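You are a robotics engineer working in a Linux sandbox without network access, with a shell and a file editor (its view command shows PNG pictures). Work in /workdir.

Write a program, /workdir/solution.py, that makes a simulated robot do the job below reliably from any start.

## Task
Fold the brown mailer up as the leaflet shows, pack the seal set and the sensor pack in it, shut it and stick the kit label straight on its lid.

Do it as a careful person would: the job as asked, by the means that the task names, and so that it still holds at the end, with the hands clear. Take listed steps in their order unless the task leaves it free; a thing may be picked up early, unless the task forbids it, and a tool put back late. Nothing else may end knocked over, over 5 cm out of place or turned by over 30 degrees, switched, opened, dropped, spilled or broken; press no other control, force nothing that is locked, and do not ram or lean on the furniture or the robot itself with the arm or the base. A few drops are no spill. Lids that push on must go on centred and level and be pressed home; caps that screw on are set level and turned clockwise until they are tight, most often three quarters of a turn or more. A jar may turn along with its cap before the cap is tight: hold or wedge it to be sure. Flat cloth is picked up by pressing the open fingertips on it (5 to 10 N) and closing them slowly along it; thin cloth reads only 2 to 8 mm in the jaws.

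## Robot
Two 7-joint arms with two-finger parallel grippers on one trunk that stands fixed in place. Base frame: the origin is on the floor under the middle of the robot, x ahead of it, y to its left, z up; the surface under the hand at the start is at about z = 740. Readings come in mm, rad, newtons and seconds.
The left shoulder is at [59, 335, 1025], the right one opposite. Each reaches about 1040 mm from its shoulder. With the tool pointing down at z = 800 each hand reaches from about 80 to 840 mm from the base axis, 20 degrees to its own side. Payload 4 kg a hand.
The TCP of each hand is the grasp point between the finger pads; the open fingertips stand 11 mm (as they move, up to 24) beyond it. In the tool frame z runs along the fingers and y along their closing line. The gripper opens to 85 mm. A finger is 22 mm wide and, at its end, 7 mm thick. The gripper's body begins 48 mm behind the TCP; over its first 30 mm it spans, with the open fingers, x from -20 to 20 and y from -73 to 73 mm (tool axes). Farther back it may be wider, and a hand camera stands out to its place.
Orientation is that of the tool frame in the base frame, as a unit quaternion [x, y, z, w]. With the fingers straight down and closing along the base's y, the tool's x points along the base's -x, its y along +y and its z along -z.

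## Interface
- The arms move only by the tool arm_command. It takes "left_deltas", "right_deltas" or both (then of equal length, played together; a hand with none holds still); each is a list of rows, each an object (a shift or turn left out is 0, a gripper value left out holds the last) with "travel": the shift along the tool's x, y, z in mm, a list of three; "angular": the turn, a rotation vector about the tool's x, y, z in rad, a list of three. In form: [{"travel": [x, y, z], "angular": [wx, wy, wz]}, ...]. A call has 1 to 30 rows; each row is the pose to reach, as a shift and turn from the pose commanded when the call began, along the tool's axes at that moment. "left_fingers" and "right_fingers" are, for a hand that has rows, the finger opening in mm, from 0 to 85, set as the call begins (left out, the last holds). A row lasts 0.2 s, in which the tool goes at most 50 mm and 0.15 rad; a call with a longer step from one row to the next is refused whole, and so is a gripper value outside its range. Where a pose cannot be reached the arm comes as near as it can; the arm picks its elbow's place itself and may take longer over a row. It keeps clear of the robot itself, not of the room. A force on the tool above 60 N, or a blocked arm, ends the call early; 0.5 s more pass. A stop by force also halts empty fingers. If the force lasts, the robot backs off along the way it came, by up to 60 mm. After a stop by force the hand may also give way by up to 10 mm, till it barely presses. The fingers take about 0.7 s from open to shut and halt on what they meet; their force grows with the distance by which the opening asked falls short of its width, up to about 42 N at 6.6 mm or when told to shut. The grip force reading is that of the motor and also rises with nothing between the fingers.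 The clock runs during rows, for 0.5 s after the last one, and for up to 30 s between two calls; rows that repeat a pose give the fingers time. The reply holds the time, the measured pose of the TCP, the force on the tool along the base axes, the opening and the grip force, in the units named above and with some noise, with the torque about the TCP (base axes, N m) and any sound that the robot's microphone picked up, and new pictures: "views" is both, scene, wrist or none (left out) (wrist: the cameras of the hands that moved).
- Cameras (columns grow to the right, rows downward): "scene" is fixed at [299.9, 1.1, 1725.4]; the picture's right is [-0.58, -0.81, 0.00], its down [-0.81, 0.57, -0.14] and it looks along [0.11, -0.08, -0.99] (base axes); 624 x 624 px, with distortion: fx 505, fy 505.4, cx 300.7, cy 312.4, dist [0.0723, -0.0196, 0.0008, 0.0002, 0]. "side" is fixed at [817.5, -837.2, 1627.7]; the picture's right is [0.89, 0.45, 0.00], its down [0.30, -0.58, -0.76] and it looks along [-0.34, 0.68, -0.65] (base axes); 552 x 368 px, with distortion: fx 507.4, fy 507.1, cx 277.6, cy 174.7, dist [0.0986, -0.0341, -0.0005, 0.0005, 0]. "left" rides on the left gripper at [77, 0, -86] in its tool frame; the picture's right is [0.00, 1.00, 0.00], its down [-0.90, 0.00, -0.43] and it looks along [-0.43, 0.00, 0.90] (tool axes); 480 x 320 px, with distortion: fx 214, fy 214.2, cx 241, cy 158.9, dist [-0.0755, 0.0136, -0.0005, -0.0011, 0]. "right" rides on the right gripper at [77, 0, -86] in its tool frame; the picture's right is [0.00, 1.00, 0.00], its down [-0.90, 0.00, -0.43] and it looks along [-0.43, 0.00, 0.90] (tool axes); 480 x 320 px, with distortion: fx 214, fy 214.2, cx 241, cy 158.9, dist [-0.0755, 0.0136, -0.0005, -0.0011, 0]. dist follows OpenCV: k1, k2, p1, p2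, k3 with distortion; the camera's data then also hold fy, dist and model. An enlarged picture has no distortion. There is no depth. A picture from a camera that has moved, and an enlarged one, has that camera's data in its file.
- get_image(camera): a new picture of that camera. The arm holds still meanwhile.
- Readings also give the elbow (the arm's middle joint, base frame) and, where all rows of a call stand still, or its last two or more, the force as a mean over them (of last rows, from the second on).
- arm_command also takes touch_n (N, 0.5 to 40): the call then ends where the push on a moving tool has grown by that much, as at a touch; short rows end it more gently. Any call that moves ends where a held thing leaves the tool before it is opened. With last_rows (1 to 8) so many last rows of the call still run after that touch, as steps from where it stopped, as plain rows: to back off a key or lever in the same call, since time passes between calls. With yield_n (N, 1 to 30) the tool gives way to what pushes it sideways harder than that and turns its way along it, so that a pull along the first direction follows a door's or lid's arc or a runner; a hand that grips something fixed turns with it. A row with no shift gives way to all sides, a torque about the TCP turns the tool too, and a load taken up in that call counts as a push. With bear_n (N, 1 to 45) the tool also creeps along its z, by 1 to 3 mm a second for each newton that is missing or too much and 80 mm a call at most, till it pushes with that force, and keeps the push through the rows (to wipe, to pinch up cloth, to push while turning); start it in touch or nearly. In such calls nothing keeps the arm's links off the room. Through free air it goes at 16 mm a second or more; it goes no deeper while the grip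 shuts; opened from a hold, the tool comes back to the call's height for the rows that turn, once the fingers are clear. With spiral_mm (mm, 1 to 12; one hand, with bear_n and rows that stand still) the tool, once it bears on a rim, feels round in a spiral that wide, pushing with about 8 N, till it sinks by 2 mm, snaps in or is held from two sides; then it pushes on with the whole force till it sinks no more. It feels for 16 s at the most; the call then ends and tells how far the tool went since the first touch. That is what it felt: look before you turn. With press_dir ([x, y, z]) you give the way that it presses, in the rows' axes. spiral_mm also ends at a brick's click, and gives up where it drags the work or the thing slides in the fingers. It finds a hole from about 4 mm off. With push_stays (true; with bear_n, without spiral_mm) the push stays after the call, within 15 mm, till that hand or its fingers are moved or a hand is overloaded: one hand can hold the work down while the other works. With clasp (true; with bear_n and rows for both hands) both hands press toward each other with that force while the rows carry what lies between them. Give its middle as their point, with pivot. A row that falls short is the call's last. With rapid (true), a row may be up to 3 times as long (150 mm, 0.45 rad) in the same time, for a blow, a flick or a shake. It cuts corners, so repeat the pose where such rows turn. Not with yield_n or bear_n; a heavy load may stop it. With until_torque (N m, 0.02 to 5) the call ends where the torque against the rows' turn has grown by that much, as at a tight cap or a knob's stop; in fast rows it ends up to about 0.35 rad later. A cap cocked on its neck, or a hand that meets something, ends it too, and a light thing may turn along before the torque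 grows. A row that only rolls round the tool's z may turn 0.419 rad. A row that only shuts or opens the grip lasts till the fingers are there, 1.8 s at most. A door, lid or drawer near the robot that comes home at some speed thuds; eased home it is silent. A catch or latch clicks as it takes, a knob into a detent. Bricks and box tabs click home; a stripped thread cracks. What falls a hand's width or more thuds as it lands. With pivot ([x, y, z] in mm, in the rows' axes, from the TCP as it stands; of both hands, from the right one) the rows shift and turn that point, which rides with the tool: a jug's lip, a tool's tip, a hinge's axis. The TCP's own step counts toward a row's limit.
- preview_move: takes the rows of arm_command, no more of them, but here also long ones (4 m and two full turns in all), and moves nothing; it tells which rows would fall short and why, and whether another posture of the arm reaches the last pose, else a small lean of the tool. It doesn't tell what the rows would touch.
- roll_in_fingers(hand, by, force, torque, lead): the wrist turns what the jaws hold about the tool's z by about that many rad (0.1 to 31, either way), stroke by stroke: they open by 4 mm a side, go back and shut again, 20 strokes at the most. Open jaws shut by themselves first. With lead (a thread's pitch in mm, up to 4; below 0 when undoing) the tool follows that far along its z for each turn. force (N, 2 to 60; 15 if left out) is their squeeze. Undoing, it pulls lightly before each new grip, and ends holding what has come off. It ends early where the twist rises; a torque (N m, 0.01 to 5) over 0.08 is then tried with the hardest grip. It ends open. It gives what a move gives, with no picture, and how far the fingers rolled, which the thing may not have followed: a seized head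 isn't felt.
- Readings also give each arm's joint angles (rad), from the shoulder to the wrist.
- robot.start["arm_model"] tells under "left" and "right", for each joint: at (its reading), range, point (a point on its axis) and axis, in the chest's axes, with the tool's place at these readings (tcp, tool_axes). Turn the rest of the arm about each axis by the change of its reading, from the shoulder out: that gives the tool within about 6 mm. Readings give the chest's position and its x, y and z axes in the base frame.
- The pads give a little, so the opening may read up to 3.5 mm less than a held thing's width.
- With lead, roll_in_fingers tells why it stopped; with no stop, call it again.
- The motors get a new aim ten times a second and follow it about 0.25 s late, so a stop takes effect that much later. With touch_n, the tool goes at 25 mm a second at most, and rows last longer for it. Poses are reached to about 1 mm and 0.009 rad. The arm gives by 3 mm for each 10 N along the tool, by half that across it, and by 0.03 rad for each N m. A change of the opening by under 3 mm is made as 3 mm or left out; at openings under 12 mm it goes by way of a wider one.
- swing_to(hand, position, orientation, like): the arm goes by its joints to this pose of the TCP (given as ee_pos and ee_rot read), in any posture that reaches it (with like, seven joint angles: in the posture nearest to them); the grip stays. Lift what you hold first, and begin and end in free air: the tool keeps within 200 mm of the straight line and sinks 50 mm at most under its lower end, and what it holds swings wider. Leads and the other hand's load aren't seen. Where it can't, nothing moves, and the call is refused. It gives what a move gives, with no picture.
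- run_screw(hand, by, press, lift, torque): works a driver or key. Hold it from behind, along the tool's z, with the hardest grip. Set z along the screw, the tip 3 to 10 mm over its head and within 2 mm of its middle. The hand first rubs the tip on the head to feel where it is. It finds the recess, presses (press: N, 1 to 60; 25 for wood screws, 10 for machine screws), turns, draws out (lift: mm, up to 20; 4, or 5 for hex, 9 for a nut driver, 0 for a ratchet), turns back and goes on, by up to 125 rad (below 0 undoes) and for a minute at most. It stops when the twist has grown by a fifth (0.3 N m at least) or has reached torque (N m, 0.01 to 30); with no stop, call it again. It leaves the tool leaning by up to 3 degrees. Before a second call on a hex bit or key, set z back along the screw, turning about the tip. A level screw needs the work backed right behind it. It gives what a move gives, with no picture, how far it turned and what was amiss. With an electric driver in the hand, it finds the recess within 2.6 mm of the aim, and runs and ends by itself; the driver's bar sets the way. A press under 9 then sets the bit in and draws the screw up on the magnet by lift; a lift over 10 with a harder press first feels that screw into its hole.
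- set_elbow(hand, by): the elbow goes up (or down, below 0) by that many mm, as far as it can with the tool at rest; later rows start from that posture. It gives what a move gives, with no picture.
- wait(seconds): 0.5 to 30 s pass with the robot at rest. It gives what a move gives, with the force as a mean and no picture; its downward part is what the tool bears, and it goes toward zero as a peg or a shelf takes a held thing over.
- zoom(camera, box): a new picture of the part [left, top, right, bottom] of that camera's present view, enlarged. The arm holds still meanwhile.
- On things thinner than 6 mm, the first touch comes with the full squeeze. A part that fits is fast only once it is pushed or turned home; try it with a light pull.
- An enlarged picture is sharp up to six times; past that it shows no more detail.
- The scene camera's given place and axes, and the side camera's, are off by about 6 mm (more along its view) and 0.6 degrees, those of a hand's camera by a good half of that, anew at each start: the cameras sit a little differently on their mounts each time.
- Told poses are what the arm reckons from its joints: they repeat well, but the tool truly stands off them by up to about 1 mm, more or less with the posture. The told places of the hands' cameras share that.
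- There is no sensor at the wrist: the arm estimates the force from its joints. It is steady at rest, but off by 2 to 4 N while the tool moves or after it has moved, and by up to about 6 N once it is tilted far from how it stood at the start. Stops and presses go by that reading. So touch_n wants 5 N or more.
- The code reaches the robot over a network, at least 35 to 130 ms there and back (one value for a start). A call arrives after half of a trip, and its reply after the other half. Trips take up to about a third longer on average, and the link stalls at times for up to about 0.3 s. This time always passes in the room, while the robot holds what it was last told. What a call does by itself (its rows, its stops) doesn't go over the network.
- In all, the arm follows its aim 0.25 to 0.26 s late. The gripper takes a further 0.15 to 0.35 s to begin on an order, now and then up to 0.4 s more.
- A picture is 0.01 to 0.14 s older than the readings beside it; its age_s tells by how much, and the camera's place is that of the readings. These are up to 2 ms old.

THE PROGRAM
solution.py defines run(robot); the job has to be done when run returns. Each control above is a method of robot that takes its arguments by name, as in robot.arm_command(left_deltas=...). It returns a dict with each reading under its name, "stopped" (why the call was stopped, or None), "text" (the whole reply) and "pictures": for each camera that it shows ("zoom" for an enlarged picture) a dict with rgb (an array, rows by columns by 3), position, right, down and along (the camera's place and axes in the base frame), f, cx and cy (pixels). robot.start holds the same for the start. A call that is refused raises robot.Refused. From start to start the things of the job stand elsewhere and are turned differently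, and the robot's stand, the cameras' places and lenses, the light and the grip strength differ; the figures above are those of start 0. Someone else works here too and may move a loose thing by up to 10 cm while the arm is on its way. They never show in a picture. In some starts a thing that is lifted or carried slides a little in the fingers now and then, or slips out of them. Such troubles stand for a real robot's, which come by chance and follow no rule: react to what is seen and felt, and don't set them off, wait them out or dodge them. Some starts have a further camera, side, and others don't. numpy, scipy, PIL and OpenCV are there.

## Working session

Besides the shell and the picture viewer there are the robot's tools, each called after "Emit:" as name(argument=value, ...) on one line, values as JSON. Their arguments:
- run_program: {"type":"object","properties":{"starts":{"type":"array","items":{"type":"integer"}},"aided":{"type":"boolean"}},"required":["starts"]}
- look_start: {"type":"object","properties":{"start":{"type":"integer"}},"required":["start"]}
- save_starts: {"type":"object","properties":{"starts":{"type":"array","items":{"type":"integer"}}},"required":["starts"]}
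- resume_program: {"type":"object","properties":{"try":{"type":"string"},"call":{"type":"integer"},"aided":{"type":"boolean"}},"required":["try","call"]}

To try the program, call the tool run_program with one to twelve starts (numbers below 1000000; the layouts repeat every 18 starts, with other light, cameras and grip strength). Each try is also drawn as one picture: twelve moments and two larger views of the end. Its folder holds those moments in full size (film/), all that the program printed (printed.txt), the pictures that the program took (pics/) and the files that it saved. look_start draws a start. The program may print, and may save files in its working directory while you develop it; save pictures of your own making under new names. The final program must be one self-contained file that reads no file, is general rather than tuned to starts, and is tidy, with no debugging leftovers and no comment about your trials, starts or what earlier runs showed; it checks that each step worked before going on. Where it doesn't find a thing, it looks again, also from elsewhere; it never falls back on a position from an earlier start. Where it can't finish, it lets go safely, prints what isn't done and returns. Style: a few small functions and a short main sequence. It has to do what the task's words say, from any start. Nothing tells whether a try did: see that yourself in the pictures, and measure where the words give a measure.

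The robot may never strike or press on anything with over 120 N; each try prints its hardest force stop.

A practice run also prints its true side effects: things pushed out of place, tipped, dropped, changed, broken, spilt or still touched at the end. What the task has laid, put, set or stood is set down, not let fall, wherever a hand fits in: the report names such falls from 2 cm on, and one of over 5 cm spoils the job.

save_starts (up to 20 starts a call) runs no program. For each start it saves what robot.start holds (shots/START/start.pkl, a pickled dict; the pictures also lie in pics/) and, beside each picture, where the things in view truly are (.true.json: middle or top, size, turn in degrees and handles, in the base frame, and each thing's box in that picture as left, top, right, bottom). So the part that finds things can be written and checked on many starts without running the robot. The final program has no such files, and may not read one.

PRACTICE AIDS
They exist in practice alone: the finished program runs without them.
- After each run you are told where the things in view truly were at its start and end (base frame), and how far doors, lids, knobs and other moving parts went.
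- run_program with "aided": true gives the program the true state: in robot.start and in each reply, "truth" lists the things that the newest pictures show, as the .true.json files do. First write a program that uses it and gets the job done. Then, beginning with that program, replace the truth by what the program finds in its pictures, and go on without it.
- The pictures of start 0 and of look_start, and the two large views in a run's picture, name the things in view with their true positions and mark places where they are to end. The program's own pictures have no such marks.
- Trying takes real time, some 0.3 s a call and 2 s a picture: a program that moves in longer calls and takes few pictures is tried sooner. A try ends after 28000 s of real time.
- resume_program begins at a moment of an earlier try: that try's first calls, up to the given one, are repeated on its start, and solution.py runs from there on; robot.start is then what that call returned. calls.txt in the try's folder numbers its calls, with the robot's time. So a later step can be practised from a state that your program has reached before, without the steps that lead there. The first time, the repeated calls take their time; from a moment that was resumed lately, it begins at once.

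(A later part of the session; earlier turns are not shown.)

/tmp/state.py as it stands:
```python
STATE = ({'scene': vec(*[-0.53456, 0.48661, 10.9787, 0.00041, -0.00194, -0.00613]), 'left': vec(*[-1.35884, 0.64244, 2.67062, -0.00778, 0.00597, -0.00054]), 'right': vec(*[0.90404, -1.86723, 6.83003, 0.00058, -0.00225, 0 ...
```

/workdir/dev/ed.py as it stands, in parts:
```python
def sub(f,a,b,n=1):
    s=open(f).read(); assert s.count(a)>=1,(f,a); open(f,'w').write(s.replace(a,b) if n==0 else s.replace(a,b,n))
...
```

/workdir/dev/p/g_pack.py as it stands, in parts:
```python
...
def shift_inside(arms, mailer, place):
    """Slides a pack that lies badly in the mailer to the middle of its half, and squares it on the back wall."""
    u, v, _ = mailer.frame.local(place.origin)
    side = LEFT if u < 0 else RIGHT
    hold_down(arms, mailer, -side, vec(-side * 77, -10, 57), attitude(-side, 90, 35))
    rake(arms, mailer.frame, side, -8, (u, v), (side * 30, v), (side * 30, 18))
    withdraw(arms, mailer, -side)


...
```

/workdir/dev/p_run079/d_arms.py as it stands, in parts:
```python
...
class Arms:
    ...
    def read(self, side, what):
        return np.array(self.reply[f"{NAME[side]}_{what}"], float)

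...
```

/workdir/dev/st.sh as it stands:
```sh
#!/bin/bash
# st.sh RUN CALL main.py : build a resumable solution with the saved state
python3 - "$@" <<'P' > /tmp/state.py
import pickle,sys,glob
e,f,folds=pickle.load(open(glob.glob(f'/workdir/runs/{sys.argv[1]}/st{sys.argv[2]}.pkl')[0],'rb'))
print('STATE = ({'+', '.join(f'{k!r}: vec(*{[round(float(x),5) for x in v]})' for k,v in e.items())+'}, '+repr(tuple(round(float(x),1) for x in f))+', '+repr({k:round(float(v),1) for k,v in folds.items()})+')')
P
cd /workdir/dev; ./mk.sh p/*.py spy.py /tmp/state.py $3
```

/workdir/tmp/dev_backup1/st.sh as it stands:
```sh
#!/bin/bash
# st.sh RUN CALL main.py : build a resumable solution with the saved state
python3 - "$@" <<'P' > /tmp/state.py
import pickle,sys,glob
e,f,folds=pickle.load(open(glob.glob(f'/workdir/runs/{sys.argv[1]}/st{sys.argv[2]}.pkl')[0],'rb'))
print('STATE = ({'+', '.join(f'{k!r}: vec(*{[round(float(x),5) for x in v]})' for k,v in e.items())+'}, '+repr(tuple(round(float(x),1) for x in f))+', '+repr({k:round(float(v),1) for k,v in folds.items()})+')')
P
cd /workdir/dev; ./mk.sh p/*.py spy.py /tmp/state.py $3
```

Emit:
resume_program(try="083_start117", call=315, aided=true)

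```text
start 117: the program ran to its end; ended at 851 s after 166 calls; force stops 0; side effects: sk seals was dropped, not set down; sk sensor was dropped, not set down; seal set was let fall 7 cm into its place; sensor pack was let fall 7 cm into its place; picture: runs/087_start117/film.png
truly, at the start (base frame, mm): brown mailer middle [436.0, -105.0, 741.0], turned -83.0 degrees; seal set middle [527.0, 307.0, 748.0], turned -28.0 degrees; brown mailer inside top [440.0, -105.0, 743.0], turned -83.0 degrees; sensor pack middle [298.0, 138.0, 748.0], turned 33.0 degrees; kit label middle [617.0, -364.0, 815.0], turned -115.0 degrees; brown mailer left back ear middle [501.0, 11.0, 741.0], turned to 0.0 degrees (shut 90.0, open 0.0); brown mailer left lid wing middle [582.0, 11.0, 741.0], turned to 0.0 degrees (shut 90.0, open 0.0); brown mailer left inner wall middle [414.0, 73.0, 741.0], turned to -0.0 degrees (shut 90.0, open 0.0); brown mailer left wall top middle [418.0, 42.0, 741.0], turned to -0.0 degrees (shut 90.0, open 0.0); brown mailer left outer wall middle [422.0, 11.0, 741.0], turned to -0.0 degrees (shut 90.0, open 0.0); leaflet middle [780.0, 22.0, 873.0], turned -81.0 degrees; brown mailer lid middle [593.0, -86.0, 741.0], turned to -0.0 degrees (shut 90.0, open 0.0); brown mailer back wall middle [516.0, -96.0, 741.0], turned to -0.0 degrees (shut 90.0, open 0.0); brown mailer right outer wall middle [450.0, -221.0, 741.0], turned to -0.0 degrees (shut 90.0, open 0.0); brown mailer left front ear middle [345.0, -8.0, 741.0], turned to -0.0 degrees (shut 90.0, open 0.0); brown mailer right front ear middle [371.0, -221.0, 741.0], turned to -0.0 degrees (shut 90.0, open 0.0)
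truly, at the end (base frame, mm): brown mailer middle [420.0, 94.0, 741.0], turned -85.0 degrees; seal set middle [431.0, 127.0, 751.0], turned 2.0 degrees; sensor pack middle [430.0, 62.0, 751.0], turned 11.0 degrees; kit label middle [617.0, -364.0, 815.0], turned -115.0 degrees; brown mailer left wall top middle [413.0, 179.0, 798.0], turned to 92.4 degrees (shut 90.0, open 0.0); brown mailer right wall top middle [427.0, 9.0, 799.0], turned to 75.5 degrees (shut 90.0, open 0.0); brown mailer left outer wall middle [413.0, 182.0, 770.0], turned to 89.5 degrees (shut 90.0, open 0.0); brown mailer right outer wall middle [427.0, 6.0, 770.0], turned to 89.7 degrees (shut 90.0, open 0.0); brown mailer left inner wall middle [414.0, 175.0, 771.0], turned to 86.9 degrees (shut 90.0, open 0.0); brown mailer right inner wall middle [427.0, 13.0, 773.0], turned to 103.6 degrees (shut 90.0, open 0.0); brown mailer left lid wing middle [415.0, 166.0, 776.0], turned to 103.1 degrees (shut 90.0, open 0.0); brown mailer right front ear middle [398.0, 7.0, 769.0], turned to 89.5 degrees (shut 90.0, open 0.0); brown mailer right lid wing middle [427.0, 22.0, 776.0], turned to 102.8 degrees (shut 90.0, open 0.0); brown mailer lid middle [420.0, 94.0, 797.0], turned to 90.9 degrees (shut 90.0, open 0.0); brown mailer back wall middle [471.0, 98.0, 770.0], turned to 91.3 degrees (shut 90.0, open 0.0); brown mailer tuck flap middle [371.0, 90.0, 770.0], turned to 88.7 degrees (shut 90.0, open 0.0)
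truly, parts that move: brown mailer left back ear turns from 90 (shut) to 0 (open) degrees: 0 at the start, 0 to 0 on the way, 0 at the end; brown mailer left lid wing turns from 90 (shut) to 0 (open) degrees: 0 at the start, 0 to 172 on the way, 103.1 at the end; brown mailer left inner wall turns from 90 (shut) to 0 (open) degrees: -0 at the start, -0 to 101.8 on the way, 86.9 at the end; brown mailer left wall top turns from 90 (shut) to 0 (open) degrees: -0 at the start, -0 to 94.1 on the way, 92.4 at the end; brown mailer left outer wall turns from 90 (shut) to 0 (open) degrees: -0 at the start, -0 to 90.4 on the way, 89.5 at the end; brown mailer lid turns from 90 (shut) to 0 (open) degrees: -0 at the start, -2.8 to 90.9 on the way, 90.9 at the end; brown mailer back wall turns from 90 (shut) to 0 (open) degrees: -0 at the start, -0 to 91.4 on the way, 91.3 at the end; brown mailer right outer wall turns from 90 (shut) to 0 (open) degrees: -0 at the start, -0 to 90.5 on the way, 89.7 at the end
```

```bash
cd /workdir; cat runs/087_start117/log.txt | sed 's/lfe=.*//'
```

```text
    DROPPED at -50 (457,3,-90) 
       seal [-49.  -3.  11.] 0 sens [-396.  182.    8.] 1
   !#39 rake:1030 stopped in row 10 (left hand): touch
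    shifted (457,4,-90) 
       seal [-28.9  13.8  11. ] -3 sens [-394.3  183.3    8. ] 1
    mended (457,4,-90) 
       seal [-28.9  13.8  11. ] -3 sens [-394.3  183.3    8. ] 1
 #62 look_around:593 sens (638,395,-90) err[-0.6 -4.1 -1.4]
    DROPPED at 52 (457,4,-90) 
       seal [-28.9  13.8  11. ] -3 sens [54.  -7.6 11. ] 7
   !#97 rake:1030 stopped in row 10 (right hand): touch
    shifted (458,4,-90) 
       seal [-29.6  13.5  11. ] -3 sens [32.4  8.2 11. ] 6
 #112 see_inside:1020 sens (462,-28,-83) err[-3.7  0.3  1.3]
    mended (458,4,-90) lid=-3 
       seal [-29.6  13.5  11. ] -3 sens [32.4  8.2 11. ] 6
 #120 t761 grip_lid:1147 (458,3,-90) err[1.6 0.1 0.1] lid~-2 | F=90 B=89 lid=-3 lO=90 lT=93 lI=87 rO=90 rT=76
 #144 t814 fold_lid:1176 (427,92,-87) err[ 0.9 -0.4  0. ] tuck~56 | lid=3 tuck=55 
 #166 t851 shut_lid:1207 (419,93,-85) err[ 1.2 -0.9 -0. ] lid~90 | B=91 lid=91 tuck=89 
```

```bash
cd /workdir/dev; sed -i 's/^CASES = .*/CASES = ((SEAL_SET, 29, (-6, -4, 25)), (SENSOR_PACK, 39, (-72, -4, 0)))/' t3.py; ./st.sh 083_start117 315 t3.py
```

```text
(no output)
```

Emit:
resume_program(try="083_start117", call=315, aided=true)

```text
start 117: the program ran to its end; ended at 999 s after 244 calls; force stops 0; side effects: sk seals was dropped, not set down; seal set was let fall 7 cm into its place; sensor pack was let fall 5 cm into its place; picture: runs/088_start117/film.png
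truly, at the start (base frame, mm): brown mailer middle [436.0, -105.0, 741.0], turned -83.0 degrees; seal set middle [527.0, 307.0, 748.0], turned -28.0 degrees; brown mailer inside top [440.0, -105.0, 743.0], turned -83.0 degrees; sensor pack middle [298.0, 138.0, 748.0], turned 33.0 degrees; kit label middle [617.0, -364.0, 815.0], turned -115.0 degrees; brown mailer left back ear middle [501.0, 11.0, 741.0], turned to 0.0 degrees (shut 90.0, open 0.0); brown mailer left lid wing middle [582.0, 11.0, 741.0], turned to 0.0 degrees (shut 90.0, open 0.0); brown mailer left inner wall middle [414.0, 73.0, 741.0], turned to -0.0 degrees (shut 90.0, open 0.0); brown mailer left wall top middle [418.0, 42.0, 741.0], turned to -0.0 degrees (shut 90.0, open 0.0); brown mailer left outer wall middle [422.0, 11.0, 741.0], turned to -0.0 degrees (shut 90.0, open 0.0); leaflet middle [780.0, 22.0, 873.0], turned -81.0 degrees; brown mailer lid middle [593.0, -86.0, 741.0], turned to -0.0 degrees (shut 90.0, open 0.0); brown mailer back wall middle [516.0, -96.0, 741.0], turned to -0.0 degrees (shut 90.0, open 0.0); brown mailer right outer wall middle [450.0, -221.0, 741.0], turned to -0.0 degrees (shut 90.0, open 0.0); brown mailer left front ear middle [345.0, -8.0, 741.0], turned to -0.0 degrees (shut 90.0, open 0.0); brown mailer right front ear middle [371.0, -221.0, 741.0], turned to -0.0 degrees (shut 90.0, open 0.0)
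truly, at the end (base frame, mm): brown mailer middle [419.0, 92.0, 741.0], turned -86.0 degrees; seal set middle [432.0, 76.0, 751.0], turned 11.0 degrees; sensor pack middle [424.0, 121.0, 751.0], turned 11.0 degrees; kit label middle [617.0, -364.0, 815.0], turned -115.0 degrees; brown mailer left wall top middle [412.0, 177.0, 799.0], turned to 75.8 degrees (shut 90.0, open 0.0); brown mailer right wall top middle [425.0, 7.0, 799.0], turned to 74.8 degrees (shut 90.0, open 0.0); brown mailer left outer wall middle [412.0, 181.0, 770.0], turned to 89.7 degrees (shut 90.0, open 0.0); brown mailer right outer wall middle [426.0, 4.0, 770.0], turned to 89.7 degrees (shut 90.0, open 0.0); brown mailer left inner wall middle [412.0, 173.0, 772.0], turned to 103.3 degrees (shut 90.0, open 0.0); brown mailer right inner wall middle [425.0, 11.0, 773.0], turned to 104.2 degrees (shut 90.0, open 0.0); brown mailer right front ear middle [396.0, 5.0, 769.0], turned to 89.5 degrees (shut 90.0, open 0.0); brown mailer left lid wing middle [413.0, 164.0, 777.0], turned to 103.1 degrees (shut 90.0, open 0.0); brown mailer right lid wing middle [425.0, 20.0, 777.0], turned to 102.8 degrees (shut 90.0, open 0.0); brown mailer lid middle [419.0, 92.0, 797.0], turned to 90.1 degrees (shut 90.0, open 0.0); brown mailer back wall middle [469.0, 96.0, 770.0], turned to 91.3 degrees (shut 90.0, open 0.0); brown mailer tuck flap middle [370.0, 88.0, 771.0], turned to 89.5 degrees (shut 90.0, open 0.0)
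truly, parts that move: brown mailer left back ear turns from 90 (shut) to 0 (open) degrees: 0 at the start, 0 to 0 on the way, 0 at the end; brown mailer left lid wing turns from 90 (shut) to 0 (open) degrees: 0 at the start, 0 to 172 on the way, 103.1 at the end; brown mailer left inner wall turns from 90 (shut) to 0 (open) degrees: -0 at the start, -0 to 103.3 on the way, 103.3 at the end; brown mailer left wall top turns from 90 (shut) to 0 (open) degrees: -0 at the start, -0 to 77.4 on the way, 75.8 at the end; brown mailer left outer wall turns from 90 (shut) to 0 (open) degrees: -0 at the start, -0 to 89.7 on the way, 89.7 at the end; brown mailer lid turns from 90 (shut) to 0 (open) degrees: -0 at the start, -2.8 to 90.1 on the way, 90.1 at the end; brown mailer back wall turns from 90 (shut) to 0 (open) degrees: -0 at the start, -0 to 91.4 on the way, 91.3 at the end; brown mailer right outer wall turns from 90 (shut) to 0 (open) degrees: -0 at the start, -0 to 90.5 on the way, 89.7 at the end
```

```bash
cd /workdir; cat runs/088_start117/log.txt | sed 's/lfe=.*//'
```

```text
    DROPPED at -6 (457,3,-90) 
       seal [-5. -3. 11.] 25 sens [-396.  182.    8.] 1
   !#39 rake:1030 stopped in row 10 (left hand): touch
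    shifted (458,4,-90) lid=-3 
       seal [-27.   7.  11.] 26 sens [-395.  181.    8.] 1
   !#62 rake:1030 stopped in row 10 (left hand): touch
    shifted (458,5,-90) 
       seal [-27.3   8.   11. ] 26 sens [-394.3  181.     8. ] 1
   !#85 rake:1030 stopped in row 10 (left hand): touch
    shifted (459,6,-90) lid=-3 
       seal [-27.3   7.   11. ] 26 sens [-393.3  180.     8. ] 1
    mended (459,6,-90) lid=-3 
       seal [-27.3   7.   11. ] 26 sens [-393.3  180.     8. ] 1
 #101 look_around:593 sens (638,395,-91) err[-0.7 -3.9 -1.5]
    DROPPED at -72 (458,5,-90) lid=-3 rfe=90 lO=90 lT=77 lI=102 rO=90 rT=75 rI=104
       seal [-27.6   7.8  11. ] 26 sens [-68.7  -6.1  33. ] 5
 #123 look_around:593 sens (467,69,-82) err[14.7 -4.6  2.6]
 #128 see_inside:1020 sens (456,76,-79) err[3.8 1.7 5.9]
   !#136 rake:1030 stopped in row 4 (left hand): touch
    shifted (459,6,-90) lid=-3 rfe=90 lO=90 lT=77 lI=102 rO=90 rT=75 rI=104
       seal [-20.6   7.2  11. ] 19 sens [-60.7   0.5  25. ] 5
 #151 see_inside:1020 sens (455,59,-85) err[-3.6 -8.4 -0.4]
   !#159 rake:1030 stopped in row 6 (left hand): touch
    shifted (460,7,-90) lid=-3 rfe=90 lO=90 lT=76 lI=103 rO=90 rT=75 rI=104
       seal [-18.    7.4  11. ] 17 sens [-58.   -0.4  24. ] 4
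   !#182 rake:1030 stopped in row 8 (left hand): touch
    shifted (460,8,-89) lid=-3 
       seal [16.1  9.8 11. ] 7 sens [-25.9   9.3  20. ] 1
    mended (460,8,-89) lid=-3 
       seal [16.1  9.8 11. ] 7 sens [-25.9   9.3  20. ] 1
 #198 t909 grip_lid:1147 (460,6,-89) err[ 1.5 -0.4  0. ] lid~-2 | F=90 B=90 lid=-3 
 #222 t962 fold_lid:1176 (425,91,-87) err[ 1.5 -0.8  0.1] tuck~55 | tuck=55 
 #244 t999 shut_lid:1207 (418,91,-85) err[ 0.8 -1.   0.2] lid~90 | B=91 lid=90 tuck=90 rfe=90 lO=90 lT=76 lI=103 rO=90 rT=75 rI=104 lW=103 rW=103
```

```bash
cd /workdir/dev; python3 - <<'E'
exec(open('ed.py').read())
sub('p/g_pack.py','to the middle of its half, and squares it on the back wall."""','to the back of its half, while the other hand pins the far wall."""')
E
awk 'length>120' p/*.py; ./mk.sh p/*.py spy.py t1.py; cat lg.sh pk.py ends.py
```

```text
#!/bin/bash
# lg.sh RUN : only what is unusual in the logs of a run
for d in /workdir/runs/$1_start*; do echo "== $(basename $d)"; sed 's/room ([^)]*) //g' $d/log.txt | grep -E '!#|RETRY|BUMPED|Not done|None|kit|Trace|Error' | grep -v 'heard: click$' | sed 's/(the readings are from after the stop)//; s/the force on the tool passed its limit at/LIMIT/' | cut -c1-${2:-170}
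python3 - $d <<'P'
import re,sys
J={int(l.split()[0]):l for l in open(sys.argv[1]+'/joints.txt')}; L=open(sys.argv[1]+'/log.txt').read()
print(' clicks at',[max(float(f.split()[-1]) for f in re.findall(r'F\[([^\]]*)\]',J[int(c)])[:2]) for c in re.findall(r'!#(\d+) press_tab.*click',L)],'lifts',len(re.findall('lift_back',L)),'curls',len(re.findall(r'curl_side.*outer~',L)),
 'worst look',max([max(abs(float(x)) for x in e.split()) for e in re.findall(r' t\d+ .*err\[([^\]]*)\]',L)],default=0))
P
done
exec(open('/workdir/dev/off.py').read())
for d in sorted(sum([glob.glob(f'/workdir/runs/{a}_start*') for a in sys.argv[1:]],[])):
    r=os.path.basename(d); P=pics(r); out=[]
    for c in [int(l.split()[0])+1 for l in open(d+'/joints.txt') if 'see_inside' in l]:
        e,box,folds=eyes_of(r,c); s=''
        for pack in (SEAL_SET,SENSOR_PACK):
            p=e.find(pack,[P[c]],box,110)
            if p and inside(box,p):
                u,v,_=box.local(p.world(pack.bodies[0])).T; q=box.local(p.origin)
                s+=f' {pack.name[:4]}({q[0]:.0f},{q[1]:.0f},{wrap(p.yaw-box.yaw,180):.0f}) u{abs(u).max():.0f}'
        out.append(s)
    print(r[4:],' |'.join(out))
import sys,glob,cv2,numpy as np
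ims=[]
for d in sorted(glob.glob(f'/workdir/runs/{sys.argv[1]}_start*')):
    z=sorted(glob.glob(d+'/pics/*_zoom.png'))[-1]; l=sorted(glob.glob(d+'/pics/*_left.png'))[-1]
    a=cv2.resize(cv2.imread(z),(240,240)); b=cv2.resize(cv2.imread(l)[:240,60:420],(280,240))
    ims.append(cv2.putText(np.hstack([a,b]),d.split('_')[-1],(4,16),0,.6,(0,255,255),2))
ims+=[ims[0]*0]*(-len(ims)%3)
cv2.imwrite('/workdir/tmp/a.png',np.vstack([np.hstack(ims[k:k+3]) for k in range(0,len(ims),3)]))
```

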